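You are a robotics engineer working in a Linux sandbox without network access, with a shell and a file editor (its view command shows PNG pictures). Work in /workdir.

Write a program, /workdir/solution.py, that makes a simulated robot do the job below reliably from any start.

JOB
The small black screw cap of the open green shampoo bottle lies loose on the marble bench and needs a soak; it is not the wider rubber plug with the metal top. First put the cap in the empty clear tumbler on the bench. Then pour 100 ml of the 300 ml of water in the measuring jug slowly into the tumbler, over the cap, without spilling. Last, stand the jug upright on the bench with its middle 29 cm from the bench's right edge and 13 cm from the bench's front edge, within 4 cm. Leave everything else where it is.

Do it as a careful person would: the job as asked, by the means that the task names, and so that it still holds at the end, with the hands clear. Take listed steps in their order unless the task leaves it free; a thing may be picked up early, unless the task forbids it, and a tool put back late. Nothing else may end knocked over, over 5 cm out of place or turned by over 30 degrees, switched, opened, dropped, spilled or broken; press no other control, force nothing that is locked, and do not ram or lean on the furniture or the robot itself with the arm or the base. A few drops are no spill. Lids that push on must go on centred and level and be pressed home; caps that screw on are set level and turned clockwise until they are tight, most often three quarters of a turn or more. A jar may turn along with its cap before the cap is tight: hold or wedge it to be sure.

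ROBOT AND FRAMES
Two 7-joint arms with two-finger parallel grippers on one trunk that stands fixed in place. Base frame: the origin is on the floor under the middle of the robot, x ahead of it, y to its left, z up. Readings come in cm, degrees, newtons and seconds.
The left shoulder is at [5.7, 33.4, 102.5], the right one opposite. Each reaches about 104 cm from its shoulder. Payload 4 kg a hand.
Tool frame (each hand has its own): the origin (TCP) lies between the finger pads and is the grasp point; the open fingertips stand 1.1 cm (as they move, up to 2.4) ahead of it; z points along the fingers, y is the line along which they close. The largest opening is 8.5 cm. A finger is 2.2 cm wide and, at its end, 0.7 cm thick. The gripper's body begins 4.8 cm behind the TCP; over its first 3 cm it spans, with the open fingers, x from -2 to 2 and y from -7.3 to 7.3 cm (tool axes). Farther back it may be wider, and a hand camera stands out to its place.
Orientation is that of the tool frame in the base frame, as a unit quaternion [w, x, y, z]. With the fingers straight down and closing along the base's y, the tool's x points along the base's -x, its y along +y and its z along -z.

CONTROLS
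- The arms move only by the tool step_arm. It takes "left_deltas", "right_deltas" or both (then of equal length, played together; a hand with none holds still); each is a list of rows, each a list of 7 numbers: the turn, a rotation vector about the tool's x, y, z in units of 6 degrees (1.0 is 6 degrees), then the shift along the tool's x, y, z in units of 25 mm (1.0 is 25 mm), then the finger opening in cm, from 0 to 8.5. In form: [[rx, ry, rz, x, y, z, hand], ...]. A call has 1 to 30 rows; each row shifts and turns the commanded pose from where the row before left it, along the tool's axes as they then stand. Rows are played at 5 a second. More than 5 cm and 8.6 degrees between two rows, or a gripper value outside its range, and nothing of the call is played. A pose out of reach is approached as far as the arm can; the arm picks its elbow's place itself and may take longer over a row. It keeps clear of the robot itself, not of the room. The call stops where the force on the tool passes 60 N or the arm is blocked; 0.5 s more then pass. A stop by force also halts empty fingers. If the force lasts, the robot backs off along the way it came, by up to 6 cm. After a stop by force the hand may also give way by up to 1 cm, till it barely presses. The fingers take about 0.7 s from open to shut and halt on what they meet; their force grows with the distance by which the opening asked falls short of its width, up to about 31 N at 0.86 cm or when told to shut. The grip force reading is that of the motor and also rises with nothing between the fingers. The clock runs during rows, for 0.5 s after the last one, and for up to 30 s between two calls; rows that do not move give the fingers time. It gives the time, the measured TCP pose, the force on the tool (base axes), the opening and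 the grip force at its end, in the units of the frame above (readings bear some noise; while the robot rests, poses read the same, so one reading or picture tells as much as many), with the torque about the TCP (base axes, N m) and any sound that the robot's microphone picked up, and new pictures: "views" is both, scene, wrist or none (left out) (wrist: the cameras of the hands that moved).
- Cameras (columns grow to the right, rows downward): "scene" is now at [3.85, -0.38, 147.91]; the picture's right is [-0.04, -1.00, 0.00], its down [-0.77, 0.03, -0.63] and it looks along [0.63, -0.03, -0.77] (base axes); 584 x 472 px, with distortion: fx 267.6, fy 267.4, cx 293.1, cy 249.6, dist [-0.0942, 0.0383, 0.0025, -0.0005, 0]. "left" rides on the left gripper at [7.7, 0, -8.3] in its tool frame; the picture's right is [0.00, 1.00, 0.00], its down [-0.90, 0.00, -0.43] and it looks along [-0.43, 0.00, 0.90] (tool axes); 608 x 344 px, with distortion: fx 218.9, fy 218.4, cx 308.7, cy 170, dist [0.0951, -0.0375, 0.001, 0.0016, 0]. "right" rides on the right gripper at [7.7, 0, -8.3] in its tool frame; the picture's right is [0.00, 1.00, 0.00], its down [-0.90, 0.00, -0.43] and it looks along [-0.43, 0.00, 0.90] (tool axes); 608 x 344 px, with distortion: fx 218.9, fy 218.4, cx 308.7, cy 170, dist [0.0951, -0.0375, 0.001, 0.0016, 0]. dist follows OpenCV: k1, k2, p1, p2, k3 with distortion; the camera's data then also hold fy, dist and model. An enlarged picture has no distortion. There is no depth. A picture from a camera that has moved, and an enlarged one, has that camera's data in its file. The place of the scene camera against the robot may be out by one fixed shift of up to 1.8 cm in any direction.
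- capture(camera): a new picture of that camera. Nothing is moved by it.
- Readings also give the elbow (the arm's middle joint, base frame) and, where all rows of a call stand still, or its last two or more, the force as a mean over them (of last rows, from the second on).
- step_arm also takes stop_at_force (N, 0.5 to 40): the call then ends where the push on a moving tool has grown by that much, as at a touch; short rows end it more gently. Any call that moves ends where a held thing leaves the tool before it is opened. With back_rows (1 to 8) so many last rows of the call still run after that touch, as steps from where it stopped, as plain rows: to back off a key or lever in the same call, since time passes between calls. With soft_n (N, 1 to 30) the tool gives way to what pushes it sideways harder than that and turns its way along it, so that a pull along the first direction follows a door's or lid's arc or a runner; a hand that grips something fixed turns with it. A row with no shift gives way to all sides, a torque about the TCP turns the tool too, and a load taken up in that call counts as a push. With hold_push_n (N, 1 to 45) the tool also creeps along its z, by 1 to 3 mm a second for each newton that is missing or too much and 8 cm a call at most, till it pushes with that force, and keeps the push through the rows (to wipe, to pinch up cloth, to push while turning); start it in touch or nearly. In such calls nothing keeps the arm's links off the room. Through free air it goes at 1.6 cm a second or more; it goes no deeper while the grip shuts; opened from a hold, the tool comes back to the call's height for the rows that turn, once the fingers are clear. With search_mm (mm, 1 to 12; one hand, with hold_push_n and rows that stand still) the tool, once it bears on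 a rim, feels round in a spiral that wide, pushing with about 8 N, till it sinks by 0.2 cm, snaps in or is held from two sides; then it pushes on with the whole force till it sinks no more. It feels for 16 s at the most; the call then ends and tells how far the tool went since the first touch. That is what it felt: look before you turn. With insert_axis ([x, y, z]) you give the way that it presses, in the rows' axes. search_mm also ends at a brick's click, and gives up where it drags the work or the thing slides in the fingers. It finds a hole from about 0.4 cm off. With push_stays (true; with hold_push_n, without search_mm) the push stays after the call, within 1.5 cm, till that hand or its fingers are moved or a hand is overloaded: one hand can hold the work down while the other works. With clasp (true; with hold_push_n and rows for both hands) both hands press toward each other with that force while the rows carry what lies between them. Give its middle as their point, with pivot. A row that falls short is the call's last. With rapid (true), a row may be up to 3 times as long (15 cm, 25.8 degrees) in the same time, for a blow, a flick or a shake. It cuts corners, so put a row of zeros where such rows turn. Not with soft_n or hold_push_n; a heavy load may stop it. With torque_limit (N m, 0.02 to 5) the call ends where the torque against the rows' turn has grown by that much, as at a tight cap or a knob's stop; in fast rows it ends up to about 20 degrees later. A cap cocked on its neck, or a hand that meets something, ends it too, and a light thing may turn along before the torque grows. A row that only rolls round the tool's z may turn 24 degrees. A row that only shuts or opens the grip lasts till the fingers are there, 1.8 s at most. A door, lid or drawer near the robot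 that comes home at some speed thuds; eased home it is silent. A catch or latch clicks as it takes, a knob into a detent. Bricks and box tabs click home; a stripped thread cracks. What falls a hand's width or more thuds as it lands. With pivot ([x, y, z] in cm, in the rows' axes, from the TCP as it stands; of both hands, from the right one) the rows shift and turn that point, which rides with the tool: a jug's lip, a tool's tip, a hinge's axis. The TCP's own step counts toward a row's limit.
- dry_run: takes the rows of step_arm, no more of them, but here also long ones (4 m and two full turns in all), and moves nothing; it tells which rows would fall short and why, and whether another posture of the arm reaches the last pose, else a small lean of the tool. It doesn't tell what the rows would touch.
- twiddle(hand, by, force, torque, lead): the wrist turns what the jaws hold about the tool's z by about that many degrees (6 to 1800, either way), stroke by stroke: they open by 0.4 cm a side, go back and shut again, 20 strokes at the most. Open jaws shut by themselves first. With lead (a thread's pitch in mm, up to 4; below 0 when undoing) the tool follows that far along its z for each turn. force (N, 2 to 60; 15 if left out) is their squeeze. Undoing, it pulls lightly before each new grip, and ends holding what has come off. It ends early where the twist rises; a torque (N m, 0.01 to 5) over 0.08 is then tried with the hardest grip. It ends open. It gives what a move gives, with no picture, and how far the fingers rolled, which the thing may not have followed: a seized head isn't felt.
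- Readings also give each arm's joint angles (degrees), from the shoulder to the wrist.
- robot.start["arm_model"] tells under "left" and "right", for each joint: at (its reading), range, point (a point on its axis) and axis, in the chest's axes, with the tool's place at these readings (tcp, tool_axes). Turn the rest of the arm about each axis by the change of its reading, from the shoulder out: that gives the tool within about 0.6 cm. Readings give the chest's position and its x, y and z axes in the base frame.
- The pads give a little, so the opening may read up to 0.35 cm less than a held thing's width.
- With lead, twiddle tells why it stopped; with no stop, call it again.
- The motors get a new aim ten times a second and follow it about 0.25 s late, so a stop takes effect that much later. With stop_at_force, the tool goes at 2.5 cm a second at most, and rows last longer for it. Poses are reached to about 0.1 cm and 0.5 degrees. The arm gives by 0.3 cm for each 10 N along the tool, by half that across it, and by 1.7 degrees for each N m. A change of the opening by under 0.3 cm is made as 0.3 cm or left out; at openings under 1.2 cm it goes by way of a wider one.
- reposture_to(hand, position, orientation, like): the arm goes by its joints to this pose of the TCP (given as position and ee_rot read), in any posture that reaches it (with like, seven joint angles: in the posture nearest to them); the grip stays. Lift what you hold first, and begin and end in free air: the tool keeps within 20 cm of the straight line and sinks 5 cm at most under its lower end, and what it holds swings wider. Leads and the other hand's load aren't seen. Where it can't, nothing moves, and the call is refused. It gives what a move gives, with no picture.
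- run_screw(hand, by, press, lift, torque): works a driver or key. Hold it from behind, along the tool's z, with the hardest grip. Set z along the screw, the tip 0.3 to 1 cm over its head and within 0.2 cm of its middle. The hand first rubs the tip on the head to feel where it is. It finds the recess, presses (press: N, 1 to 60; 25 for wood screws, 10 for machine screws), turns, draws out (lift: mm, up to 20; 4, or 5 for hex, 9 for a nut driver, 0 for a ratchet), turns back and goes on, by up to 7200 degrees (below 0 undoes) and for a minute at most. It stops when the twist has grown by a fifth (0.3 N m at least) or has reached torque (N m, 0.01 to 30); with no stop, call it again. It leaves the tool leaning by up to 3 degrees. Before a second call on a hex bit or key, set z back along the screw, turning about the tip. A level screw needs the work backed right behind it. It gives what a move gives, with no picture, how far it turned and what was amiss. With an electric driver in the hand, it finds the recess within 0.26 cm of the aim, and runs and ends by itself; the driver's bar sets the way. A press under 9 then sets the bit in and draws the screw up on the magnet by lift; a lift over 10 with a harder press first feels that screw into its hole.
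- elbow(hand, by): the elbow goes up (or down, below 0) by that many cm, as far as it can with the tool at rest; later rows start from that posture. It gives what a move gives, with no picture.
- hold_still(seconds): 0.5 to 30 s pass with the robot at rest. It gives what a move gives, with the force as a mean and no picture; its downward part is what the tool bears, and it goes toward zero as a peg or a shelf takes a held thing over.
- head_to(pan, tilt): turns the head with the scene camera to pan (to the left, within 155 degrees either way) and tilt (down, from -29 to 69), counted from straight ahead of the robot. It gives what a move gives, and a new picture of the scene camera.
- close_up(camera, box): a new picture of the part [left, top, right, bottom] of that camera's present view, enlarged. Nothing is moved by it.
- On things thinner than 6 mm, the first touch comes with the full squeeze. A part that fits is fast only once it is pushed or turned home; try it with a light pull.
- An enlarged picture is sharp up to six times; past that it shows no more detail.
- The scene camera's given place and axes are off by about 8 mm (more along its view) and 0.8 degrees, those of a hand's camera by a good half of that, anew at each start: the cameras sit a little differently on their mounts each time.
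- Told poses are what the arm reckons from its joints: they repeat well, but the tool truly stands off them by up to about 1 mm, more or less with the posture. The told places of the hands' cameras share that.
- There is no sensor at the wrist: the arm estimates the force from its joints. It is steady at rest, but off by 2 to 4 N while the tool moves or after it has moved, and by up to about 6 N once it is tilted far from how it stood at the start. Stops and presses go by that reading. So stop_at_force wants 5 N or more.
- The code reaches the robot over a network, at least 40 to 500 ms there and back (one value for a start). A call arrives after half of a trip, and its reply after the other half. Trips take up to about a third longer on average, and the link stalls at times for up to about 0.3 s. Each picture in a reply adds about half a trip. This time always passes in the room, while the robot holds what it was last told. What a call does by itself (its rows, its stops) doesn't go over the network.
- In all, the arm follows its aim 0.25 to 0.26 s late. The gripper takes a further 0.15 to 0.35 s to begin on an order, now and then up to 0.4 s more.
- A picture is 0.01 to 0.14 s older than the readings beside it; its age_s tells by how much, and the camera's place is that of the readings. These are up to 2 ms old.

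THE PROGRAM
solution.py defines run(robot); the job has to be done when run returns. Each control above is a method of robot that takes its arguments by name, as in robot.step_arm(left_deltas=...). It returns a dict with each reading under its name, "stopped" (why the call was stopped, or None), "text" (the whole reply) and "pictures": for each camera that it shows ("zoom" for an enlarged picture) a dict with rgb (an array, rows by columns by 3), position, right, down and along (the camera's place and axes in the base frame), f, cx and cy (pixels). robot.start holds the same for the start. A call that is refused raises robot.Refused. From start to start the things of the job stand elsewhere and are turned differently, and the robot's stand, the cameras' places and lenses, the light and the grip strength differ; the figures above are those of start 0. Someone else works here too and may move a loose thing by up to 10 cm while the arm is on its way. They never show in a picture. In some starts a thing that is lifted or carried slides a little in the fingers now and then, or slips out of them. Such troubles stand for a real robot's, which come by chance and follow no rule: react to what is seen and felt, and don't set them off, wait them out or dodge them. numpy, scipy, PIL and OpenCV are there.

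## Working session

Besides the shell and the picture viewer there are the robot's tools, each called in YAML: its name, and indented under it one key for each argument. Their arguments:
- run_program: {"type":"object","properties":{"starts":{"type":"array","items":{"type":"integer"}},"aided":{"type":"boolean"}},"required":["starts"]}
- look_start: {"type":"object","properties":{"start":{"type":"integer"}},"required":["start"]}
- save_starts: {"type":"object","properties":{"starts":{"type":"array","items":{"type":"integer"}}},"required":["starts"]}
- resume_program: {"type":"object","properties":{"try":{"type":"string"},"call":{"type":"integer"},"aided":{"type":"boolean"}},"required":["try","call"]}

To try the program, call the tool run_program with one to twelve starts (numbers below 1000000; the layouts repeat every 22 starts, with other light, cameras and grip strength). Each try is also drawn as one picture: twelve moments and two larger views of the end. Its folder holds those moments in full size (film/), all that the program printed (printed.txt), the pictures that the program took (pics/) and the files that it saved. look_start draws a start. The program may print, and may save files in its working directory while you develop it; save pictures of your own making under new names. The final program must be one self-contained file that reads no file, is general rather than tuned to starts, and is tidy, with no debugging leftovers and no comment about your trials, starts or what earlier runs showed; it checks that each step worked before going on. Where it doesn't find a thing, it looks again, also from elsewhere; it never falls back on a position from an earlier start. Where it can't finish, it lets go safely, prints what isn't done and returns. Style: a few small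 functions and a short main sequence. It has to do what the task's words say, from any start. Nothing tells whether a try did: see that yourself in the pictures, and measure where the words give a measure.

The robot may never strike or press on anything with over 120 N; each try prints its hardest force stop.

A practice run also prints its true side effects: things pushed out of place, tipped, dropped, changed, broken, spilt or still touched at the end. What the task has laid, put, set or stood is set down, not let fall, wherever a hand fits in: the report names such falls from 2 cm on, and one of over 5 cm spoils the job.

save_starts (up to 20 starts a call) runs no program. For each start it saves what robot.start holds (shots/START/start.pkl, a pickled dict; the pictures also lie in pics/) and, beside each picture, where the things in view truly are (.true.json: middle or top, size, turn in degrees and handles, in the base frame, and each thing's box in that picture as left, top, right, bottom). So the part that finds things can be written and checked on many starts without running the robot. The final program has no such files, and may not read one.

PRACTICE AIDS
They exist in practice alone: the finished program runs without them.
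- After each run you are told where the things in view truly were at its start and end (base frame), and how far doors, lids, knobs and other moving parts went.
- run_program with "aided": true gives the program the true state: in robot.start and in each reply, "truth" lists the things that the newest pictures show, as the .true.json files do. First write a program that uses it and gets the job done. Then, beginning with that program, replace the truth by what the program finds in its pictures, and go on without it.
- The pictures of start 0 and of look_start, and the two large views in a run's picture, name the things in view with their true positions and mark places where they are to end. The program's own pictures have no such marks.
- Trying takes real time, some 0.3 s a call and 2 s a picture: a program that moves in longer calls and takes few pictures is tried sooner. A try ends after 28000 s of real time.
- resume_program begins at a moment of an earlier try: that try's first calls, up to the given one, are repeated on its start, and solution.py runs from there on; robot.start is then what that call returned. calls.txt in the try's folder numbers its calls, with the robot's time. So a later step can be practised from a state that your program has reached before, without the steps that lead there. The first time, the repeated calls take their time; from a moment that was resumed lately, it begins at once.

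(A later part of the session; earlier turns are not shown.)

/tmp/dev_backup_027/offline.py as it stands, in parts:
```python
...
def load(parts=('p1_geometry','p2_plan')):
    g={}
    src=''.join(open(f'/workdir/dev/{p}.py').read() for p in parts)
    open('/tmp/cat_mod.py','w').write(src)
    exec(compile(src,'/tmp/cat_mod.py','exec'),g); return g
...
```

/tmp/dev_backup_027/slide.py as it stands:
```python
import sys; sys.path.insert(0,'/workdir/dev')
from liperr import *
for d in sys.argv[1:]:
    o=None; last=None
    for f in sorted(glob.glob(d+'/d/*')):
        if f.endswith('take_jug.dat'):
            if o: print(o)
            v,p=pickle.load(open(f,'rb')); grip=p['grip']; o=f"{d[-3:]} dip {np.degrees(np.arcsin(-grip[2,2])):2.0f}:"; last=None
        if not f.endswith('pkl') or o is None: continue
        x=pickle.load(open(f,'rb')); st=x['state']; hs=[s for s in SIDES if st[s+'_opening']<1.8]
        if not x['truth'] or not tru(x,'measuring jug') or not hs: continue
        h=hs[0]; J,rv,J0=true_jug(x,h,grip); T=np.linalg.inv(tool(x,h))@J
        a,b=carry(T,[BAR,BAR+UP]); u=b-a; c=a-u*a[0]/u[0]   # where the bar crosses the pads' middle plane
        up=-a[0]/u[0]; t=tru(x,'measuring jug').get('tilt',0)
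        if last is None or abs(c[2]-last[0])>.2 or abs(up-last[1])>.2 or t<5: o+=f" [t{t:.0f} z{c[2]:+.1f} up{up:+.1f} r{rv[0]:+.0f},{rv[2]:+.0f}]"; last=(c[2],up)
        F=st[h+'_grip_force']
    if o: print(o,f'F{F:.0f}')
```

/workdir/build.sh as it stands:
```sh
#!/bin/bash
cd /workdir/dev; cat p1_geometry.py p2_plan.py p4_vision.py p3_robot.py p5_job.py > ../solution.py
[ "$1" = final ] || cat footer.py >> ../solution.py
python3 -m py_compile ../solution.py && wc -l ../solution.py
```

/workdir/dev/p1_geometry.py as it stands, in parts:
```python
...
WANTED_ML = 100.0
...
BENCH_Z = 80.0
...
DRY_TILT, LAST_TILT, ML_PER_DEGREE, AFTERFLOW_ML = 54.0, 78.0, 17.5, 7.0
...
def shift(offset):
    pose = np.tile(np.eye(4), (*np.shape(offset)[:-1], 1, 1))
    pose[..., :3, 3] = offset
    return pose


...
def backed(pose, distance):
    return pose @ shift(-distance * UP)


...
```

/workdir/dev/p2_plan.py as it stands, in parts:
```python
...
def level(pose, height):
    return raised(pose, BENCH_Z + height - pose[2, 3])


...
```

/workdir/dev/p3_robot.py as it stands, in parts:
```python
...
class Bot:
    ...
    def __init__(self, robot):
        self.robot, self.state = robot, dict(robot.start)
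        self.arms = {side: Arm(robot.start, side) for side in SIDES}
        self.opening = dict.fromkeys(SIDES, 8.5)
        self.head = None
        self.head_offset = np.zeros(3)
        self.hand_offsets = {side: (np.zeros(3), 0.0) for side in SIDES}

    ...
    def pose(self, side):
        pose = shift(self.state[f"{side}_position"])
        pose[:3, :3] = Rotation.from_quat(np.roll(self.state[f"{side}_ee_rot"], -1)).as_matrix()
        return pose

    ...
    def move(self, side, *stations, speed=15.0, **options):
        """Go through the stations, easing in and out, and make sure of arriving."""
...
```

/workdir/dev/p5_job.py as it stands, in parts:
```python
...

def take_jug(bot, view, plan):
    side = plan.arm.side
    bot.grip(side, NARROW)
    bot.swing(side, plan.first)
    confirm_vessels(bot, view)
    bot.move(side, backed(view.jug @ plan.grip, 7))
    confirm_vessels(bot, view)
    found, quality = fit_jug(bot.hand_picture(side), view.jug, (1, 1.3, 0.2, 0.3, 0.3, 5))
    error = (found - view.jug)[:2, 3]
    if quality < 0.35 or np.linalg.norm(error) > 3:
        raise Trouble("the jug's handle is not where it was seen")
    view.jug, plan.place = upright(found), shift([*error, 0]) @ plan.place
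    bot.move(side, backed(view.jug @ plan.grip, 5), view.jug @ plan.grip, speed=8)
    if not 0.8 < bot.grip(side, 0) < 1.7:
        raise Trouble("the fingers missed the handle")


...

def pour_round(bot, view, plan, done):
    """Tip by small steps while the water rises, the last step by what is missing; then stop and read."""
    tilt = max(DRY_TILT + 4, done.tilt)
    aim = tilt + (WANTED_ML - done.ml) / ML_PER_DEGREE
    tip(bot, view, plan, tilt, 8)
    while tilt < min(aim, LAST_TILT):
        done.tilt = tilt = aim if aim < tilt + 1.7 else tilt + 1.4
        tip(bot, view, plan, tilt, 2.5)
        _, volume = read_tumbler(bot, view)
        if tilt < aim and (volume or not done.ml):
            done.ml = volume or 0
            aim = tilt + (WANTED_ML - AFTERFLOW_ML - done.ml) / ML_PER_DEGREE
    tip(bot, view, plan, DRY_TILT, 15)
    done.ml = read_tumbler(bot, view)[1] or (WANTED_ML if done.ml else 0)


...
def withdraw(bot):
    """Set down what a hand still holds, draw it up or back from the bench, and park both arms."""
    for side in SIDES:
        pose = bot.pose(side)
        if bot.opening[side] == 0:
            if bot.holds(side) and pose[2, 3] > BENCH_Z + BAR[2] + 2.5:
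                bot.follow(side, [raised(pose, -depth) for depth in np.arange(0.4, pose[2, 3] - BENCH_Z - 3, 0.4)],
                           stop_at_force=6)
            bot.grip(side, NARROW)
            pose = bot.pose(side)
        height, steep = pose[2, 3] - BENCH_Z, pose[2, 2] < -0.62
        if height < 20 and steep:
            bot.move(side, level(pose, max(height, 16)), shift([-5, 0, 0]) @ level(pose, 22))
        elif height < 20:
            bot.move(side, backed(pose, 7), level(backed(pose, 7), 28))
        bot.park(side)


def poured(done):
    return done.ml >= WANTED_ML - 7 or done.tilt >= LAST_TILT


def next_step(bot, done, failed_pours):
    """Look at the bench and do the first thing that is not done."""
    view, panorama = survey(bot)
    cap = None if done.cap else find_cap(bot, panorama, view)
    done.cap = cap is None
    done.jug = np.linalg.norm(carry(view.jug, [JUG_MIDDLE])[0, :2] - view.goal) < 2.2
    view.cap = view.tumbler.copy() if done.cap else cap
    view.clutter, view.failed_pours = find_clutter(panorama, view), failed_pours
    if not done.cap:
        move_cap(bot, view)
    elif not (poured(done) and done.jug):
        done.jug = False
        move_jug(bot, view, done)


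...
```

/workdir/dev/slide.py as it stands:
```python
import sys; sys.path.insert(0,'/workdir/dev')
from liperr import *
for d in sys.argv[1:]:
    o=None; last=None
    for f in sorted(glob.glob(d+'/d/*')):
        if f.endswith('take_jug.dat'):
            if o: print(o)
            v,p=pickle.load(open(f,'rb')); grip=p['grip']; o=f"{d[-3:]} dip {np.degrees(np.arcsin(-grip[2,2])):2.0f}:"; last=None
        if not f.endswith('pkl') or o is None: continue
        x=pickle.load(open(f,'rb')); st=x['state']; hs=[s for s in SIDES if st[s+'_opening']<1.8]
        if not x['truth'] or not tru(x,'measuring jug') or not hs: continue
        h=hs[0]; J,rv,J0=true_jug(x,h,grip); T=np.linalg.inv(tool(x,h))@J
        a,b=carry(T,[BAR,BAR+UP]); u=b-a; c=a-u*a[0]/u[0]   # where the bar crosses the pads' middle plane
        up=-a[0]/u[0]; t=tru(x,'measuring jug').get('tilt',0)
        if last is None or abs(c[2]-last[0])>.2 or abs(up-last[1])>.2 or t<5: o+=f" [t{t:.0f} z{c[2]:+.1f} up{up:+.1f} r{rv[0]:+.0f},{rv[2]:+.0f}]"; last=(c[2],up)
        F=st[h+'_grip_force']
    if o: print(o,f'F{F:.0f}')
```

```bash
cd /workdir; cat runs/028_start236/log.txt | cut -c1-220; echo; grep -v locate runs/028_start239/log.txt | cut -c1-200 | tail -50
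```

```text
[   0.0     0] FAULT None /workdir/runs/028_start236
[  16.0    17] 2 withdraw () -> None
[  17.2    29] 6 locate (tumbler_score) -> ([72.1  -8.47 80.  ], 0.85719544)
[  17.2    31] 6 locate (tumbler_score) -> ([70.34 -8.27 81.58], 0.95107865)
[  17.2    37] 6 locate (rim_score) -> ([ 88.93 -15.67  80.  ], 0.8385314)
[  17.2    38] 6 locate (rim_score) -> ([ 87.91 -15.4   80.73], 0.888104)
[  17.2    45] 7 locate (tumbler_score) -> ([70.86 -8.33 80.  ], 0.9596608)
[  17.2    47] 7 locate (rim_score) -> ([ 87.44 -15.38  79.76], 0.88398093)
[  17.2    47] 7 locate (rim_score) -> ([ 87.24 -15.38  80.  ], 0.879833)
[  17.2    47] 7 survey () -> (tumbler=[70.86 -8.33] goal=[ 77.6  -26.66] jug=[ 87.24 -15.38  80.  ]@-97)
[  17.2    48] 7 locate (cap_score) -> ([75.69 26.83 80.85], 0.8991113)
[  17.2    48] 7 locate (cap_score) -> ([67.92 -9.09 81.95], -0.0070034796)
[  17.2    48] 7 find_cap () -> [75.69 26.83]
[  17.2    52] 7 > pick_cap (cost=12.87 style=(44.52, 78, 0) side=left)
[  31.0    58] 8 grip left 4.2 4.2 [-0.7, -0.6, 0.5]
[  34.4    64] 10 pad_offset () -> ([-0.42  0.41  0.5 ], 0.62020886)
[  34.4    65] 10 locate (cap_score) -> ([76.93 29.26 80.85], 0.5872931)
[  34.4    65] 10 realign ([1.24 2.42]) -> None
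[  34.4    67] 11 locate (tumbler_score) -> ([72.1  -5.91 80.  ], 0.9716365)
[  34.4    67] 11 confirm_tumbler () -> None
[  34.4    69] 12 locate (rim_score) -> ([ 88.49 -12.91  80.  ], 0.8726484)
[  38.9    74] 14 pad_offset () -> ([-0.49  0.44  0.68], 0.6564235)
[  38.9    74] 14 locate (cap_score) -> ([77.04 29.28 80.85], 0.7817506)
[  38.9    74] 14 realign ([0.11 0.02]) -> None
[  38.9    76] 15 locate (tumbler_score) -> ([72.21 -5.89 80.  ], 0.97309256)
[  38.9    76] 15 confirm_tumbler () -> None
[  38.9    78] 16 locate (rim_score) -> ([ 88.64 -12.93  80.  ], 0.8703883)
[  43.5    83] 18 grip left 0 2.04 [-0.7, 1.3, -0.2]
[  49.7    98] 20 locate (tumbler_score) -> ([71.88 -7.31 80.  ], 0.836716)
[  54.9   108] 22 grip left 2.7 2.75 [0.0, -0.6, 3.3]
[  62.4   117] 25 withdraw () -> None
[  62.4   119] 26 locate (tumbler_score) -> ([72.19 -5.88 80.  ], 0.89582366)
[  62.4   119] 26 realign ([-0.31 -1.42]) -> None
[  62.4   119] 26 next_step (ml=0.00 tilt=0.00) -> None
[  62.4   119] 26 withdraw () -> None
[  62.4   119] 26 withdraw () -> None
[  63.9   127] 30 locate (tumbler_score) -> ([71.87 -7.3  80.  ], 0.8816704)
[  63.9   128] 30 locate (tumbler_score) -> ([71.78 -7.3  80.09], 0.8838785)
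[  63.9   131] 30 locate (rim_score) -> ([ 88.23 -14.3   80.  ], 0.8811928)
[  63.9   132] 30 locate (rim_score) -> ([ 88.46 -14.3   79.82], 0.8883063)
[  63.9   139] 31 locate (tumbler_score) -> ([71.89 -7.3  80.  ], 0.8826823)
[  63.9   142] 31 locate (rim_score) -> ([ 87.77 -14.32  80.33], 0.8674992)
[  63.9   142] 31 locate (rim_score) -> ([ 88.12 -14.26  80.  ], 0.8710152)
[  63.9   142] 31 survey () -> (tumbler=[71.89 -7.3 ] goal=[ 78.67 -25.63] jug=[ 88.12 -14.26  80.  ]@-95)
[  63.9   142] 31 locate (cap_score) -> ([75.07 -8.41 80.85], 0.73709154)
[  63.9   142] 31 locate (cap_score) -> ([73.   -8.06 81.95], 0.7541)
[  63.9   142] 31 find_cap () -> None
[  63.9   194] 31 > take_jug (cost=66.13 lift=12 heading=285 drop=12 side=right gdip=36.00 place=[ 78.46 -26.82  80.  ]@-100)
[ 100.0   219] 32 grip right 2.7 2.73 [-0.1, 1.0, 1.0]
[ 108.2   230] 34 locate (tumbler_score) -> ([71.84 -7.34 80.  ], 0.9040024)
[ 108.2   230] 34 confirm_tumbler () -> None
[ 108.2   232] 35 locate (rim_score) -> ([ 88.12 -14.26  80.  ], 0.86619765)
[ 111.2   237] 37 locate (tumbler_score) -> ([71.84 -7.3  80.  ], 0.90601367)
[ 111.2   237] 37 confirm_tumbler () -> None
[ 111.2   238] 38 locate (rim_score) -> ([91.9  -3.46 80.  ], 0.10581348)
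[ 111.2   241] 39 pad_offset () -> ([ 0.4   0.48 -0.93], 0.69509715)
[ 111.2   242] 39 fit_jug () -> ([ 88.72 -14.43  80.06]@-93, 0.56)
[ 117.9   251] 41 grip right 0 1.2 [-1.4, 1.4, 1.8]
[ 117.9   251] 41 > pour ()
[ 124.2   268] 43 fit_jug () -> ([69.18  5.74 91.6 ]@-70, 0.42)
[ 127.5   274] 44 check_grip bar [-0.02 -0.42 -0.15] yaw 5.3
[ 127.5   275] 45 locate (tumbler_score) -> ([71.71 -7.3  80.  ], 0.36535493)
[ 127.5   275] 45 confirm_tumbler () -> None
[ 132.6   290] 46 tip (54.00) -> None
[ 132.6   295] 47 fit_jug () -> ([67.79  7.17 89.55]@-72, 0.39)
[ 134.9   309] 48 check_grip bar [ 0.08 -1.   -0.17] yaw 7.4
[ 134.9   312] 49 locate (tumbler_score) -> ([71.97 -7.27 80.  ], 0.6449937)
[ 134.9   312] 49 water_volume () -> None
[ 136.5   322] 50 tip (58.00) -> None
[ 137.8   331] 51 tip (59.40) -> None
[ 137.8   334] 52 locate (tumbler_score) -> ([71.83 -7.36 80.  ], 0.63351315)
[ 137.8   334] 52 water_volume () -> None
[ 139.4   345] 53 tip (60.80) -> None
[ 139.4   348] 54 locate (tumbler_score) -> ([71.86 -7.36 80.  ], 0.64034325)
[ 139.4   348] 54 water_volume () -> None
[ 140.9   357] 55 tip (62.20) -> None
[ 140.9   361] 56 locate (tumbler_score) -> ([71.83 -7.36 80.  ], 0.6342225)
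[ 140.9   361] 56 water_volume () -> None
[ 142.4   371] 57 tip (63.60) -> None
[ 142.4   373] 58 locate (tumbler_score) -> ([71.89 -7.36 80.  ], 0.57395214)
[ 142.4   373] 58 water_volume () -> None
[ 143.8   383] 59 tip (65.00) -> None
[ 143.8   386] 60 locate (tumbler_score) -> ([71.83 -7.36 80.  ], 0.59626865)
[ 143.8   386] 60 water_volume () -> None
[ 145.3   397] 61 tip (66.40) -> None
[ 145.3   400] 62 locate (tumbler_score) -> ([71.83 -7.33 80.  ], 0.6414914)
[ 145.3   400] 62 water_volume () -> None
[ 147.0   417] 63 tip (67.80) -> None
[ 147.0   421] 64 locate (tumbler_score) -> ([71.83 -7.36 80.  ], 0.6223054)
[ 147.0   421] 64 water_volume () -> None
[ 148.3   436] 65 tip (69.20) -> None
[ 148.3   441] 66 locate (tumbler_score) -> ([71.86 -7.22 80.  ], 0.58612794)
[ 148.3   441] 66 water_volume () -> 31.86
[ 149.9   464] 67 tip (70.60) -> None
[ 149.9   468] 68 locate (tumbler_score) -> ([71.83 -7.36 80.  ], 0.6150184)
[ 149.9   469] 68 water_volume () -> 81.81
[ 151.0   481] 69 tip (71.24) -> None
[ 151.0   485] 70 locate (tumbler_score) -> ([71.83 -7.33 80.  ], 0.60205483)
[ 151.0   485] 70 water_volume () -> 78.19
[ 153.1   504] 71 tip (54.00) -> None
[ 153.1   507] 72 locate (tumbler_score) -> ([71.92 -7.3  80.  ], 0.70687896)
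[ 153.1   507] 72 water_volume () -> 83.26
[ 156.3   528] 73 tip (71.24) -> None
[ 157.5   542] 74 tip (72.20) -> None
[ 157.5   545] 75 locate (tumbler_score) -> ([71.89 -7.24 80.  ], 0.62164605)
[ 157.5   545] 75 water_volume () -> 97.74
[ 159.9   564] 76 tip (54.00) -> None
[ 159.9   568] 77 locate (tumbler_score) -> ([71.92 -7.19 80.  ], 0.78456265)
[ 159.9   568] 77 water_volume () -> 107.15
[ 164.2   592] 78 tip (0) -> None
[ 164.2   592] 78 > set_down ([ 79.05 -26.99  80.  ]@-100, 12)
[ 169.8   608] 80 fit_jug () -> ([ 80.05 -27.06  91.37]@-99, 0.47)
[ 172.3   612] 81 check_grip bar [ 0.   -0.62 -0.75] yaw 8.5
[ 178.8   625] 84 grip right 2.7 2.69 [-0.6, 1.3, 2.3]
[ 178.8   625] 84 next_step (ml=107.15 tilt=72.20) -> None
[ 189.2   648] 86 withdraw () -> None
[ 189.2   648] 86 withdraw () -> None
[ 190.3   658] 90 locate (tumbler_score) -> ([71.87 -7.3  80.  ], 0.97681236)
[ 190.3   659] 90 locate (tumbler_score) -> ([71.93 -7.32 79.93], 0.9777584)
[ 190.3   661] 90 locate (rim_score) -> ([ 79.93 -25.73  80.  ], 0.76625055)
[ 190.3   662] 90 locate (rim_score) -> ([ 79.71 -25.64  80.18], 0.77478576)
[ 190.3   670] 91 locate (tumbler_score) -> ([71.87 -7.3  80.  ], 0.97681236)
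[ 190.3   671] 91 locate (rim_score) -> ([ 79.24 -25.49  80.49], 0.8094796)
[ 190.3   671] 91 locate (rim_score) -> ([ 79.91 -25.76  80.  ], 0.7996961)
[ 190.3   671] 91 survey () -> (tumbler=[71.87 -7.3 ] goal=[ 78.67 -25.61] jug=[ 79.91 -25.76  80.  ]@-129)
[ 190.3   671] 91 next_step (ml=107.15 tilt=72.20) -> None
[ 190.3   671] 91 withdraw () -> None
[ 190.3   671] END

[ 163.7   342] 63 fit_jug () -> ([74.74 22.88 79.84]@104, 0.79)
[ 169.6   348] 65 grip left 0 1.15 [0.0, -0.2, 0.8]
[ 169.6   348] 65 > pour ()
[ 172.3   365] 67 fit_jug () -> ([75.47 28.97 82.36]@91, 0.53)
[ 174.7   371] 68 check_grip bar [ 0.05 -0.33 -0.49] yaw 0.7
[ 174.7   373] 69 confirm_tumbler () -> None
[ 180.5   393] 70 tip (54.00) -> None
[ 180.5   397] 71 fit_jug () -> ([75.26 26.63 89.33]@85, 0.54)
[ 183.2   413] 72 check_grip bar [-0.07 -0.07 -0.54] yaw -2.7
[ 183.2   417] 73 water_volume () -> None
[ 184.7   429] 74 tip (58.00) -> None
[ 185.9   439] 75 tip (59.40) -> None
[ 185.9   442] 76 water_volume () -> None
[ 187.2   455] 77 tip (60.80) -> None
[ 187.2   458] 78 water_volume () -> None
[ 188.8   470] 79 tip (62.20) -> None
[ 188.8   472] 80 water_volume () -> None
[ 190.3   483] 81 tip (63.60) -> None
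[ 190.3   486] 82 water_volume () -> None
[ 191.7   495] 83 tip (65.00) -> None
[ 191.7   497] 84 water_volume () -> None
[ 193.0   510] 85 tip (66.40) -> None
[ 193.0   515] 86 water_volume () -> None
[ 194.4   528] 87 tip (67.80) -> None
[ 194.4   532] 88 water_volume () -> None
[ 195.9   547] 89 tip (69.20) -> None
[ 195.9   550] 90 water_volume () -> 37.65
[ 197.1   563] 91 tip (70.60) -> None
[ 197.1   566] 92 water_volume () -> 66.61
[ 198.4   582] 93 tip (72.11) -> None
[ 198.4   585] 94 water_volume () -> 95.57
[ 200.4   603] 95 tip (54.00) -> None
[ 200.4   606] 96 water_volume () -> 89.78
[ 203.5   625] 97 tip (72.11) -> None
[ 204.5   636] 98 tip (72.69) -> None
[ 204.5   639] 99 water_volume () -> 104.26
[ 206.7   656] 100 tip (54.00) -> None
[ 206.7   658] 101 water_volume () -> 110.05
[ 210.8   668] 102 tip (0) -> None
[ 210.8   668] 102 > set_down ([ 74.26 -18.97  80.  ]@40, 3)
[ 218.4   688] 105 fit_jug () -> ([ 73.88 -18.89  82.99]@41, 0.43)
[ 220.9   692] 106 check_grip bar [-0.18 -0.21 -0.38] yaw -1.4
[ 225.7   701] 109 grip left 2.7 2.71 [0.8, 2.0, 0.0]
[ 225.7   701] 109 next_step (ml=110.05 tilt=72.69) -> None
[ 235.0   714] 111 withdraw () -> None
[ 235.0   714] 111 withdraw () -> None
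[ 236.1   735] 116 survey () -> (tumbler=[75.32 42.02] goal=[ 73.51 -19.43] jug=[ 74.24 -17.7   80.  ]@43)
[ 236.1   735] 116 next_step (ml=110.05 tilt=72.69) -> None
[ 236.1   735] 116 withdraw () -> None
[ 236.1   735] END
```

```bash
cd /workdir; export OMP_NUM_THREADS=1; python3 dev/slide.py runs/028_start2* 2>&1 | tail -60
```

```text
220 dip 36: [t1 z+0.8 up-1.5 r+1,-1]
220 dip  3: [t1 z-0.3 up-0.1 r-0,+1] [t0 z-0.2 up+0.0 r+0,+1] [t55 z-0.7 up-0.3 r-1,+3] [t2 z-0.7 up-0.4 r-1,+3] F31
223 dip 36: [t1 z+0.4 up-1.4 r+0,-1]
223 dip  3: [t1 z+0.0 up-0.1 r+0,+0] [t0 z-0.0 up+0.1 r+0,+0] [t0 z+0.0 up+0.0 r+1,-0] F26
230 dip  3: [t2 z+0.1 up-0.2 r-2,+1] [t1 z+0.2 up-0.2 r+0,+1] [t0 z-0.1 up-0.2 r-3,-1] F37
236 dip 36: [t1 z+1.1 up-1.6 r+1,-4] [t2 z+1.3 up-1.7 r+1,-5] [t53 z+1.0 up-1.7 r+1,-1] [t2 z+0.9 up-1.0 r+1,-1] F34
239 dip  3: [t0 z+0.3 up-0.1 r+0,+0]
239 dip 25: [t3 z+0.1 up-0.9 r-1,+1] [t3 z+0.0 up-0.8 r-2,+1] [t53 z+0.1 up-0.4 r-0,+0] [t3 z+0.2 up-0.8 r-1,-0] F28
```

```bash
cd /workdir; tail -12 runs/028_start236/calls.txt | cut -c1-400; python3 - <<'EOF'
import pickle,numpy as np
from scipy.spatial.transform import Rotation
d=pickle.load(open('runs/028_start236/d/080_right.pkl','rb'))
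q=d['state']['right_ee_rot'];print(Rotation.from_quat(np.roll(q,-1)).as_matrix()[:,2])
EOF
```

```text
81 172.3 s step_arm
82 174.9 s step_arm
83 177.5 s step_arm
84 178.8 s step_arm
85 181.2 s step_arm
86 189.2 s reposture_to
87 190.3 s head_to
88 190.5 s close_up
89 190.7 s close_up
90 190.9 s close_up
91 196.3 s close_up
92 200.3 s head_to
[ 0.74619485 -0.25351431 -0.61556782]
```

View /workdir/runs/028_start236/film.png

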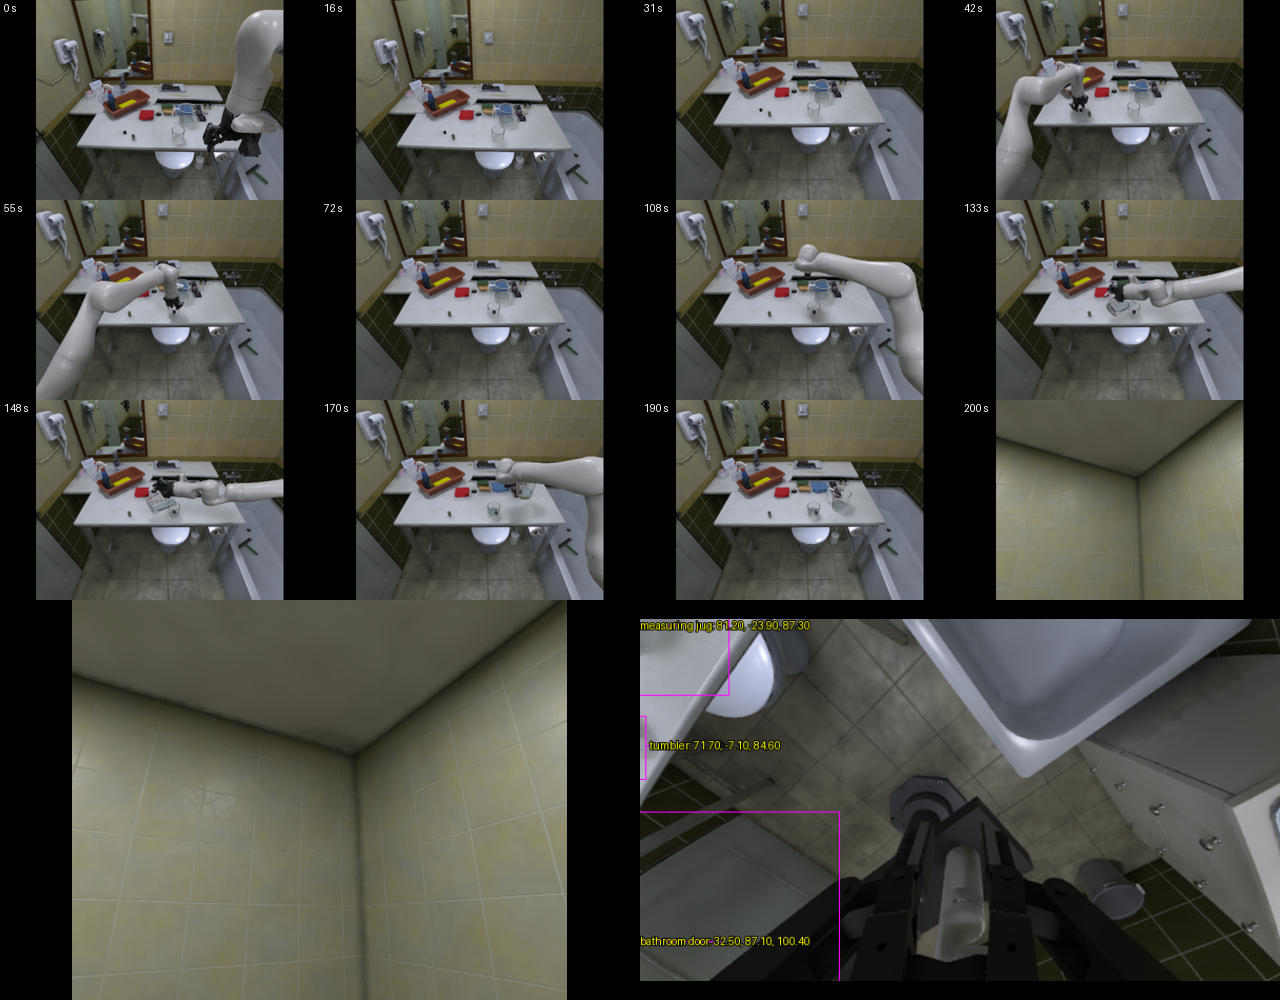

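```bash
cd /workdir; python3 - <<'EOF'
def sub(path, old, new, n=1):
    s=open(path).read(); assert s.count(old)==n, (path, old, s.count(old)); open(path,'w').write(s.replace(old,new))
sub('dev/p5_job.py', '''        height, steep = pose[2, 3] - BENCH_Z, pose[2, 2] < -0.62
        if height < 20 and steep:
            bot.move(side, level(pose, max(height, 16)), shift([-5, 0, 0]) @ level(pose, 22))
        elif height < 20:
            bot.move(side, backed(pose, 7), level(backed(pose, 7), 28))
''', '''        height = pose[2, 3] - BENCH_Z
        if height < 20 and bot.at_jug:
            bot.move(side, backed(pose, 7), level(backed(pose, 7), 28))
        elif height < 20:
            bot.move(side, level(pose, max(height, 16)), shift([-5, 0, 0]) @ level(pose, 22))
''')
sub('dev/p5_job.py', '''"""Set down what a hand still holds, draw it up or back from the bench, and park both arms."""''',
 '''"""Set down what a hand still holds, draw it out of the jug's handle or else straight up, and park both arms."""''')
sub('dev/p5_job.py', '''def take_jug(bot, view, plan):
    side = plan.arm.side
''', '''def take_jug(bot, view, plan):
    side, bot.at_jug = plan.arm.side, True
''')
sub('dev/p3_robot.py', '''        self.head = None
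''', '''        self.at_jug = False
        self.head = None
''')
EOF
./build.sh; for s in 223 220 230; do grep -E "survey|set_down|realign|fit_jug|water_volume \(\) -> [0-9]|tip \(7|tip \(54" runs/028_start$s/log.txt | cut -c1-170; echo; done
```

```text
1143 ../solution.py
[  17.3    48] 7 survey () -> (tumbler=[69.5  11.38] goal=[ 78.38 -16.5 ] jug=[73.37 -8.02 80.  ]@-112)
[  33.4    65] 10 realign ([ 0.38 -2.96]) -> None
[  37.7    75] 14 realign ([-0.09  0.04]) -> None
[  58.9   117] 26 realign ([-0.27 -0.  ]) -> None
[  60.1   139] 31 survey () -> (tumbler=[69.53  8.44] goal=[ 78.36 -19.41] jug=[ 73.4  -10.96  80.  ]@-110)
[ 107.2   249] 39 fit_jug () -> ([ 73.67 -11.2   79.81]@-111, 0.52)
[ 113.3   258] 41 > set_down ([80.63 23.34 80.  ]@-70, 12)
[ 120.8   276] 44 fit_jug () -> ([80.58 23.84 91.19]@-71, 0.45)
[ 142.3   324] 55 survey () -> (tumbler=[69.53  8.44] goal=[ 78.36 -19.41] jug=[80.29 23.26 80.  ]@-69)
[ 163.0   351] 63 fit_jug () -> ([80.64 23.24 80.16]@-68, 0.87)
[ 174.1   369] 67 fit_jug () -> ([75.97 19.75 83.08]@-120, 0.60)
[ 180.9   387] 70 tip (54.00) -> None
[ 180.9   392] 71 fit_jug () -> ([77.28 21.36 89.02]@-119, 0.58)
[ 194.0   520] 88 water_volume () -> 21.72
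[ 195.2   536] 90 water_volume () -> 49.96
[ 196.5   550] 91 tip (70.60) -> None
[ 196.5   553] 92 water_volume () -> 81.09
[ 197.6   565] 93 tip (71.28) -> None
[ 197.6   568] 94 water_volume () -> 94.12
[ 199.6   586] 95 tip (54.00) -> None
[ 199.6   589] 96 water_volume () -> 98.46
[ 203.7   599] 97 > set_down ([ 78.11 -20.46  80.  ]@-120, 12)
[ 211.4   618] 100 fit_jug () -> ([ 77.73 -20.29  92.53]@-120, 0.64)
[ 232.5   672] 111 survey () -> (tumbler=[69.5  8.5] goal=[ 78.36 -19.41] jug=[ 78.26 -20.13  80.  ]@-121)

[  18.2    52] 7 survey () -> (tumbler=[66.63  5.2 ] goal=[ 73.76 -30.52] jug=[ 74.94 -21.77  80.  ]@-23)
[  36.6    70] 10 realign ([-0.16  0.78]) -> None
[  42.1    80] 14 realign ([0.13 0.09]) -> None
[  66.1   124] 26 realign ([-0.27 -0.53]) -> None
[  68.0   149] 31 survey () -> (tumbler=[66.36  5.53] goal=[ 73.47 -30.21] jug=[ 74.64 -21.44  80.  ]@-23)
[ 109.8   240] 39 fit_jug () -> ([ 74.69 -21.69  80.13]@-22, 0.56)
[ 116.9   248] 41 > set_down ([ 80.51 -23.46  80.  ]@-100, 3)
[ 123.2   264] 43 fit_jug () -> ([ 81.24 -23.51  82.95]@-102, 0.47)
[ 143.0   318] 54 survey () -> (tumbler=[66.36  5.53] goal=[ 73.47 -30.19] jug=[ 80.31 -23.26  80.  ]@-101)
[ 167.8   352] 62 fit_jug () -> ([ 80.42 -23.52  80.14]@-101, 0.81)
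[ 182.8   375] 66 fit_jug () -> ([77.6  11.66 91.58]@-150, 0.54)
[ 190.8   396] 69 tip (54.00) -> None
[ 190.8   402] 70 fit_jug () -> ([79.14 13.14 89.57]@-149, 0.50)
[ 208.9   559] 87 water_volume () -> 24.62
[ 210.8   585] 89 water_volume () -> 51.40
[ 212.7   603] 90 tip (70.60) -> None
[ 212.7   609] 91 water_volume () -> 85.43
[ 214.4   624] 92 tip (71.03) -> None
[ 214.4   629] 93 water_volume () -> 94.84
[ 216.9   650] 94 tip (54.00) -> None
[ 216.9   653] 95 water_volume () -> 96.29
[ 221.8   664] 96 > set_down ([ 72.97 -31.49  80.  ]@-120, 12)
[ 228.2   683] 98 fit_jug () -> ([ 72.63 -31.18  92.23]@-119, 0.56)
[ 251.5   741] 109 survey () -> (tumbler=[66.37  5.56] goal=[ 73.47 -30.19] jug=[ 72.79 -31.06  80.  ]@-121)

[  17.6    41] 7 survey () -> (tumbler=[80.37 18.62] goal=[ 75.84 -24.81] jug=[68.67  1.96 80.  ]@91)
[  33.3    55] 10 realign ([2.04 0.24]) -> None
[  38.1    65] 14 realign ([-0.22 -0.11]) -> None
[  59.3   103] 26 realign ([ 0.09 -0.13]) -> None
[  60.9   136] 31 survey () -> (tumbler=[82.27 18.61] goal=[ 77.76 -24.79] jug=[70.59  1.92 80.  ]@91)
[  89.0   177] 39 fit_jug () -> ([70.49  1.84 80.33]@89, 0.78)
[ 101.8   201] 43 fit_jug () -> ([88.64  7.3  92.49]@120, 0.49)
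[ 109.9   221] 46 tip (54.00) -> None
[ 109.9   227] 47 fit_jug () -> ([90.65  5.82 89.17]@120, 0.48)
[ 124.7   368] 64 water_volume () -> 42.72
[ 126.5   392] 66 water_volume () -> 60.09
[ 128.2   415] 67 tip (70.60) -> None
[ 128.2   421] 68 water_volume () -> 93.40
[ 130.5   443] 69 tip (54.00) -> None
[ 130.5   447] 70 water_volume () -> 97.02
[ 135.1   458] 71 > set_down ([ 77.06 -23.83  80.  ]@120, 7.50)
[ 140.8   474] 73 fit_jug () -> ([ 77.01 -23.9   87.43]@118, 0.52)
[ 161.9   524] 84 survey () -> (tumbler=[82.24 18.63] goal=[ 77.76 -24.79] jug=[ 76.5 -23.6  80. ]@121)
```

```bash
cd /workdir; python3 - <<'EOF'
import glob,re
for f in sorted(glob.glob('runs/0*/log.txt')):
    if int(f[5:8])<17: continue
    seq=[]
    for l in open(f):
        m=re.match(r'\[\s*([\d.]+)\s+\d+\] \d+ tip \(([\d.]+)\)',l)
        if m: seq.append(('t',float(m[2]),float(m[1])))
        m=re.match(r'\[\s*([\d.]+)\s+\d+\] \d+ water_volume \(\) -> ([\d.]+)',l)
        if m: seq.append(('v',float(m[2]),float(m[1])))
    i=next((k for k,s in enumerate(seq) if s[0]=='v'),None)
    if i is None: continue
    print(f[5:17],' '.join((f'@{s[1]:.1f}' if s[0]=='t' else f'={s[1]:.0f}') for s in seq[i-1:]).replace(' =','=').replace('@54.0','| END'))
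EOF
```

```text
020_start136 @70.2=21 @71.5=50 @72.8=70 @74.0=90 @74.2 | END=106 @0.0
020_start137 @69.0=31 @70.2=46 @71.5=72 @72.7=94 | END=94 @0.0
020_start140 @69.0=35 @70.2=49 @71.5=74 @72.6=93 | END=104 @0.0
021_start154 @67.8=26 @69.2=37 @70.6=60 @72.0=90 @72.2=106 | END=106 @0.0
021_start155 @69.2=26 @70.6=55 @72.0=83 @72.5=93 | END=101 @0.0
021_start156 @69.2=19 @70.6=57 @72.0=77 @72.9=90 | END=101 @0.0
021_start157 @70.6=46 @72.0=72 @73.2=99 | END=104 @0.0
021_start163 @67.8=39 @69.2=60 @70.6=81 @71.3=100 | END=103 @0.0
021_start166 @67.8=34 @69.2=60 @70.6=79 @71.4=101 | END=104 @0.0
021_start167 @69.2=37 @70.6 @72.0=88 @72.3=101 | END=101 @0.0
021_start168 @69.2=40 @70.6=70 @71.9=86 | END=95 @0.0
021_start169 @67.8=34 @69.2=58 @70.6=83 @71.1=94 | END=106 @0.0
021_start170 @67.8=40 @69.2=61 @70.6=80 @71.3=101 | END=106 @0.0
021_start172 @67.8=28 @69.2=46 @70.6=69 @72.0=92 | END=99 @0.0
021_start173 @69.2=51 @70.6=79 @71.4=87 | END=94 @0.0
022_start177 @66.4=34 @67.8=52 @69.2=73 @70.3=89 | END=103 @0.0
022_start178 @67.8=40 @69.2=60 @70.6=82 @71.2=99 | END=109 @0.0
022_start180 @67.8=29 @69.2=54 @70.6=83 @71.2=94 | END=94 @0.0
022_start181 @70.6=34 @72.0=57 @73.4=94 | END=98 @0.0
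022_start182 @69.2=34 @70.6=61 @72.0=81 @72.7=101 | END=105 @0.0
022_start183 @67.8=46 @69.2=73 @70.3=86 | END=95 @0.0
022_start184 @67.8=28 @69.2=39 @70.6=66 @72.2=94 | END=100 @0.0
022_start187 @67.8=27 @69.2=48 @0.0 | END=58 @66.2 @67.6=59 @69.0=63 @70.7=79 | END=89 @70.7 @71.3=98 | END=103 @0.0
022_start191 @69.2=51 @70.6=66 @72.2=90 | END=102 @0.0
022_start193 @67.8=18 @69.2=34 @70.6=54 @72.0=79 @72.8=90 | END=104 @0.0
022_start196 @67.8=40 @69.2=58 @70.6 @71.2=94 | END=97 @0.0
023_start199 @67.8=37 @69.2=46 @70.6=69 @72.0=95 | END=100 @0.0
023_start201 @66.4=24 @67.8=51 @69.2=68 @70.6=92 | END=101 @0.0
023_start202 @65.0=30 @66.4=54 @0.0 | END=62 @63.4 @64.8=61 @66.2=61 @67.6=65 @69.2=79 | END=85 @69.2 @70.0=98 | END=105 @0.0
023_start204 @67.8=27 @69.2=63 @70.6=72 @71.8=97 | END=104 @0.0
023_start208 @69.2=34 @70.6=58 @72.0=79 @72.8=107 | END=108 @0.0
023_start209 @67.8=40 @69.2=63 @70.6=80 @71.4=103 | END=108 @0.0
023_start211 @67.8=35 @69.2=65 @70.8=85 | END=93 @70.8 @71.2=101 | END=105 @0.0
024_start205 @67.8=22 @69.2 @70.6=83 @71.2=98 | END=101 @0.0
024_start215 @69.2=30 @70.6=45 @72.0=70 @73.3=99 | END=108 @0.0
026_start217 @67.8=36 @69.2=58 @70.6=85 @71.0=98 | END=104 @0.0
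026_start224 @66.4=29 @67.8=33 @69.2=64 @70.8=93 | END=104 @0.0
026_start231 @66.4=19 @67.8=41 @69.2=75 @70.2=88 | END=94 @0.0
026_start236 @67.8=25 @69.2=49 @70.6=66 @72.2=96 | END=110 @0.0
028_start220 @67.8=25 @69.2=51 @70.6=85 @71.0=95 | END=96 @0.0
028_start223 @67.8=22 @69.2=50 @70.6=81 @71.3=94 | END=98 @0.0
028_start230 @67.8=43 @69.2=60 @70.6=93 | END=97 @0.0
028_start236 @69.2=32 @70.6=82 @71.2=78 | END=83 @71.2 @72.2=98 | END=107 @0.0
028_start239 @69.2=38 @70.6=67 @72.1=96 | END=90 @72.1 @72.7=104 | END=110 @0.0
```

```bash
cd /workdir; python3 - <<'EOF'
def sub(path, old, new, n=1):
    s=open(path).read(); assert s.count(old)==n, (path, old, s.count(old)); open(path,'w').write(s.replace(old,new))
sub('dev/p5_job.py', '''    aim = tilt + (WANTED_ML - done.ml) / ML_PER_DEGREE
''', '''    aim = tilt + max(0.2, missing_tilt(done))
''')
sub('dev/p5_job.py', '''            aim = tilt + (WANTED_ML - AFTERFLOW_ML - done.ml) / ML_PER_DEGREE
''', '''            aim = tilt + missing_tilt(done)
''')
sub('dev/p5_job.py', '''def pour_round(''', '''def missing_tilt(done):
    return (WANTED_ML - AFTERFLOW_ML - done.ml) / ML_PER_DEGREE


def pour_round(''')
sub('dev/p5_job.py', 'view.goal) < 2.2', 'view.goal) < 1.6')
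sub('dev/p5_job.py', 'done.ml >= WANTED_ML - 7 or', 'done.ml >= WANTED_ML - AFTERFLOW_ML or')
EOF
./build.sh; awk 'length>120' dev/p[1-5]_*.py
```

```text
1147 ../solution.py
```

run_program:
  starts: [236,258,241]
  aided: true

```text
start 236: the program ran to its end; ended at 183 s after 88 calls; force stops 0; side effects: none; picture: runs/029_start236/film.png
truly, at the start (base frame, cm): lid middle [77.0, 29.0, 80.8], turned -90.0 degrees; tumbler middle [71.7, -7.1, 84.6], turned -129.0 degrees; measuring jug middle [88.6, -11.9, 87.3], turned 86.0 degrees; front strip top [77.8, 2.3, 80.0], turned -90.0 degrees; bathroom door middle [32.5, 87.1, 100.4], turned to 0.0 degrees (shut 0.0, open 88.0)
truly, at the end (base frame, cm): lid middle [73.7, -6.8, 83.8], turned 141.0 degrees; tumbler middle [71.7, -7.1, 84.6], turned -129.0 degrees; measuring jug middle [78.6, -24.6, 87.3], turned 70.0 degrees; front strip top [77.8, 2.3, 80.0], turned -90.0 degrees; bathroom door middle [32.5, 87.1, 100.4], turned to 0.0 degrees (shut 0.0, open 88.0)
truly, parts that move: bathroom door turns from 0 (shut) to 88 (open) degrees: 0 at the start, 0 to 0 on the way, 0 at the end; spray trigger turns from 0 (shut) to 20 (open) degrees: -0 at the start, -0 to -0 on the way, -0 at the end; empty soap box flap turns from 0 (shut) to 88 (open) degrees: 62 at the start, 62 to 62 on the way, 62 at the end; shower cap box flap turns from 0 (shut) to 88 (open) degrees: 0 at the start, 0 to 0 on the way, 0 at the end; soap box flap turns from 0 (shut) to 88 (open) degrees: 0 at the start, 0 to 0 on the way, 0 at the end
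Trouble: the left hand did not arrive: stopped in row 11 (left hand): the held thing left the tool; the commanded pose is now the measured one.
The cap is in the tumbler.
About 114 ml have been poured.
The jug stands at its place.

start 258: the program ran to its end; ended at 215 s after 87 calls; force stops 0; side effects: none; picture: runs/029_start258/film.png
truly, at the start (base frame, cm): lid middle [77.0, 29.0, 80.8], turned -90.0 degrees; tumbler middle [71.7, -7.1, 84.6], turned -129.0 degrees; measuring jug middle [88.6, -11.9, 87.3], turned 86.0 degrees; front strip top [77.8, 2.3, 80.0], turned -90.0 degrees; bathroom door middle [32.5, 87.1, 100.4], turned to 0.0 degrees (shut 0.0, open 88.0)
truly, at the end (base frame, cm): lid middle [71.3, -7.9, 83.5], turned -113.0 degrees; tumbler middle [71.7, -7.1, 84.6], turned -129.0 degrees; measuring jug middle [78.4, -23.8, 87.3], turned 80.0 degrees; front strip top [77.8, 2.3, 80.0], turned -90.0 degrees; bathroom door middle [32.5, 87.1, 100.4], turned to 0.0 degrees (shut 0.0, open 88.0)
truly, parts that move: bathroom door turns from 0 (shut) to 88 (open) degrees: 0 at the start, 0 to 0 on the way, 0 at the end; spray trigger turns from 0 (shut) to 20 (open) degrees: -0 at the start, -0 to -0 on the way, -0 at the end; empty soap box flap turns from 0 (shut) to 88 (open) degrees: 62 at the start, 62 to 62 on the way, 62 at the end; shower cap box flap turns from 0 (shut) to 88 (open) degrees: 0 at the start, 0 to 0 on the way, 0 at the end; soap box flap turns from 0 (shut) to 88 (open) degrees: 0 at the start, 0 to 0 on the way, 0 at the end
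The cap is in the tumbler.
About 106 ml have been poured.
The jug stands at its place.

start 241: the program ran to its end; ended at 177 s after 87 calls; force stops 0; side effects: none; picture: runs/029_start241/film.png
truly, at the start (base frame, cm): lid middle [77.0, 34.0, 80.8], turned -90.0 degrees; tumbler middle [74.6, 24.5, 84.6], turned -74.0 degrees; measuring jug middle [81.0, 6.5, 87.3], turned -63.0 degrees; front strip top [77.8, 7.2, 80.0], turned -90.0 degrees
truly, at the end (base frame, cm): lid middle [72.9, 25.4, 83.5], turned -77.0 degrees; tumbler middle [74.6, 24.5, 84.6], turned -74.0 degrees; measuring jug middle [79.2, -20.9, 87.3], turned -76.0 degrees; front strip top [77.8, 7.2, 80.0], turned -90.0 degrees; bathroom door middle [32.5, 92.1, 100.4], turned to 0.0 degrees (shut 0.0, open 88.0)
truly, parts that move: bathroom door turns from 0 (shut) to 88 (open) degrees: 0 at the start, 0 to 0 on the way, 0 at the end; spray trigger turns from 0 (shut) to 20 (open) degrees: -0 at the start, -0 to -0 on the way, -0 at the end; empty soap box flap turns from 0 (shut) to 88 (open) degrees: 62 at the start, 62 to 62 on the way, 62 at the end; shower cap box flap turns from 0 (shut) to 88 (open) degrees: 0 at the start, 0 to 0 on the way, 0 at the end; soap box flap turns from 0 (shut) to 88 (open) degrees: 0 at the start, 0 to 0 on the way, 0 at the end
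The cap is in the tumbler.
About 109 ml have been poured.
The jug stands at its place.
```

```bash
cd /workdir; sed -n 1,60p runs/029_start236/log.txt | cut -c1-200 | sed -n '24,48p'; for s in 236 258 241; do grep -E "water_volume \(\) -> [0-9]|tip \(7|tip \(69|tip \(54|check_grip" runs/029_start$s/log.txt | cut -c1-120; echo; done; sed -n 15,30p runs/029_start236/calls.txt
```

```text
[  35.3    61] 14 realign ([ 0.02 -0.02]) -> None
[  35.3    63] 15 locate (tumbler_score) -> ([72.14 -5.89 80.  ], 0.9753559)
[  35.3    63] 15 confirm_tumbler () -> None
[  35.3    65] 16 locate (rim_score) -> ([ 88.58 -12.93  80.  ], 0.8703114)
[  40.7    70] 18 grip left 0 2.04 [0.2, -1.2, 1.2]
[  46.8    85] 20 locate (tumbler_score) -> ([71.89 -7.28 80.  ], 0.8159285)
[  50.1    92] STOP 21 step_arm stopped in row 11 (left hand): the held thing left the tool; the commanded pose is now the measured one
[  50.9    93] 22 grip left 0 0.0 [2.1, -0.4, 2.5]
[  50.9    93] 22 next_step TROUBLE the left hand did not arrive: stopped in row 11 (left hand): the held thing left the tool; the commanded pose is now the measured one
[  52.4    95] 23 grip left 2.7 2.69 [2.0, -0.4, 2.4]
[  58.6   102] 25 withdraw () -> None
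[  58.6   102] 25 withdraw () -> None
[  59.7   110] 29 locate (tumbler_score) -> ([72.13 -5.9  80.  ], 0.89412946)
[  59.7   111] 29 locate (tumbler_score) -> ([72.09 -5.9  80.04], 0.8953063)
[  59.7   112] 29 locate (rim_score) -> ([ 88.5  -12.87  80.  ], 0.8830081)
[  59.7   113] 29 locate (rim_score) -> ([ 88.57 -12.89  79.96], 0.88414544)
[  59.7   120] 30 locate (tumbler_score) -> ([72.13 -5.9  80.  ], 0.89412946)
[  59.7   120] 30 locate (rim_score) -> ([ 89.83 -13.11  79.11], 0.87788665)
[  59.7   120] 30 locate (rim_score) -> ([ 88.52 -12.91  80.  ], 0.87876225)
[  59.7   120] 30 survey () -> (tumbler=[72.13 -5.9 ] goal=[ 78.93 -24.21] jug=[ 88.52 -12.91  80.  ]@-94)
[  59.7   121] 30 locate (cap_score) -> ([74.53 -7.7  80.85], 0.7484629)
[  59.7   121] 30 locate (cap_score) -> ([73.64 -7.63 81.95], 0.7329718)
[  59.7   121] 30 find_cap () -> None
[  59.7   139] 30 > take_jug (cost=67.62 lift=12 heading=285 drop=12 side=right gdip=36.00 place=[ 78.72 -25.39  80.  ]@-100)
[  84.9   155] 31 grip right 2.7 2.69 [-1.0, 0.9, 0.7]
[ 113.1   207] 43 check_grip bar [ 0.04 -0.74  0.13] yaw 4.8
[ 118.2   221] 45 tip (54.00) -> None
[ 120.8   239] 47 check_grip bar [ 0.18 -0.77 -0.01] yaw 6.7
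[ 134.0   367] 64 tip (69.20) -> None
[ 134.0   371] 65 water_volume () -> 47.06
[ 135.4   387] 66 tip (70.60) -> None
[ 135.4   391] 67 water_volume () -> 62.99
[ 136.9   409] 68 tip (72.00) -> None
[ 136.9   412] 69 water_volume () -> 82.54
[ 138.2   426] 70 tip (72.60) -> None
[ 138.2   430] 71 water_volume () -> 102.81
[ 140.5   450] 72 tip (54.00) -> None
[ 140.5   454] 73 water_volume () -> 113.67
[ 153.5   499] 77 check_grip bar [ 0.08 -0.67  0.02] yaw 8.0

[ 130.3   226] 44 check_grip bar [-0.11  0.52  0.34] yaw -1.8
[ 136.2   243] 46 tip (54.00) -> None
[ 139.1   259] 48 check_grip bar [0.04 0.64 0.2 ] yaw -1.6
[ 156.6   406] 64 water_volume () -> 31.86
[ 159.0   428] 65 tip (69.20) -> None
[ 159.0   436] 66 water_volume () -> 61.54
[ 161.3   457] 67 tip (70.60) -> None
[ 161.3   466] 68 water_volume () -> 85.43
[ 163.3   483] 69 tip (71.03) -> None
[ 163.3   489] 70 water_volume () -> 103.53
[ 166.1   511] 71 tip (54.00) -> None
[ 166.1   514] 72 water_volume () -> 106.43
[ 180.3   561] 76 check_grip bar [-0.03  0.61  0.1 ] yaw -1.8

[  99.0   180] 44 check_grip bar [-0.07  0.55  0.37] yaw -2.5
[ 104.4   194] 46 tip (54.00) -> None
[ 107.5   212] 48 check_grip bar [0.07 0.73 0.15] yaw -5.5
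[ 122.5   352] 64 water_volume () -> 41.99
[ 124.4   370] 65 tip (69.20) -> None
[ 124.4   377] 66 water_volume () -> 52.13
[ 126.5   399] 67 tip (70.60) -> None
[ 126.5   405] 68 water_volume () -> 86.88
[ 128.1   421] 69 tip (70.95) -> None
[ 130.7   448] 71 tip (54.00) -> None
[ 130.7   451] 72 water_volume () -> 108.60
[ 143.7   485] 76 check_grip bar [-0.06  1.03  0.39] yaw -6.0

15 36.8 s close_up
16 37.1 s close_up
17 38.8 s step_arm
18 40.7 s step_arm
19 46.8 s step_arm
20 46.9 s capture
21 50.1 s step_arm
22 50.9 s step_arm
23 52.4 s step_arm
24 54.8 s step_arm
25 58.6 s reposture_to
26 59.7 s head_to
27 59.9 s close_up
28 60.1 s close_up
29 60.3 s close_up
30 65.5 s close_up
```

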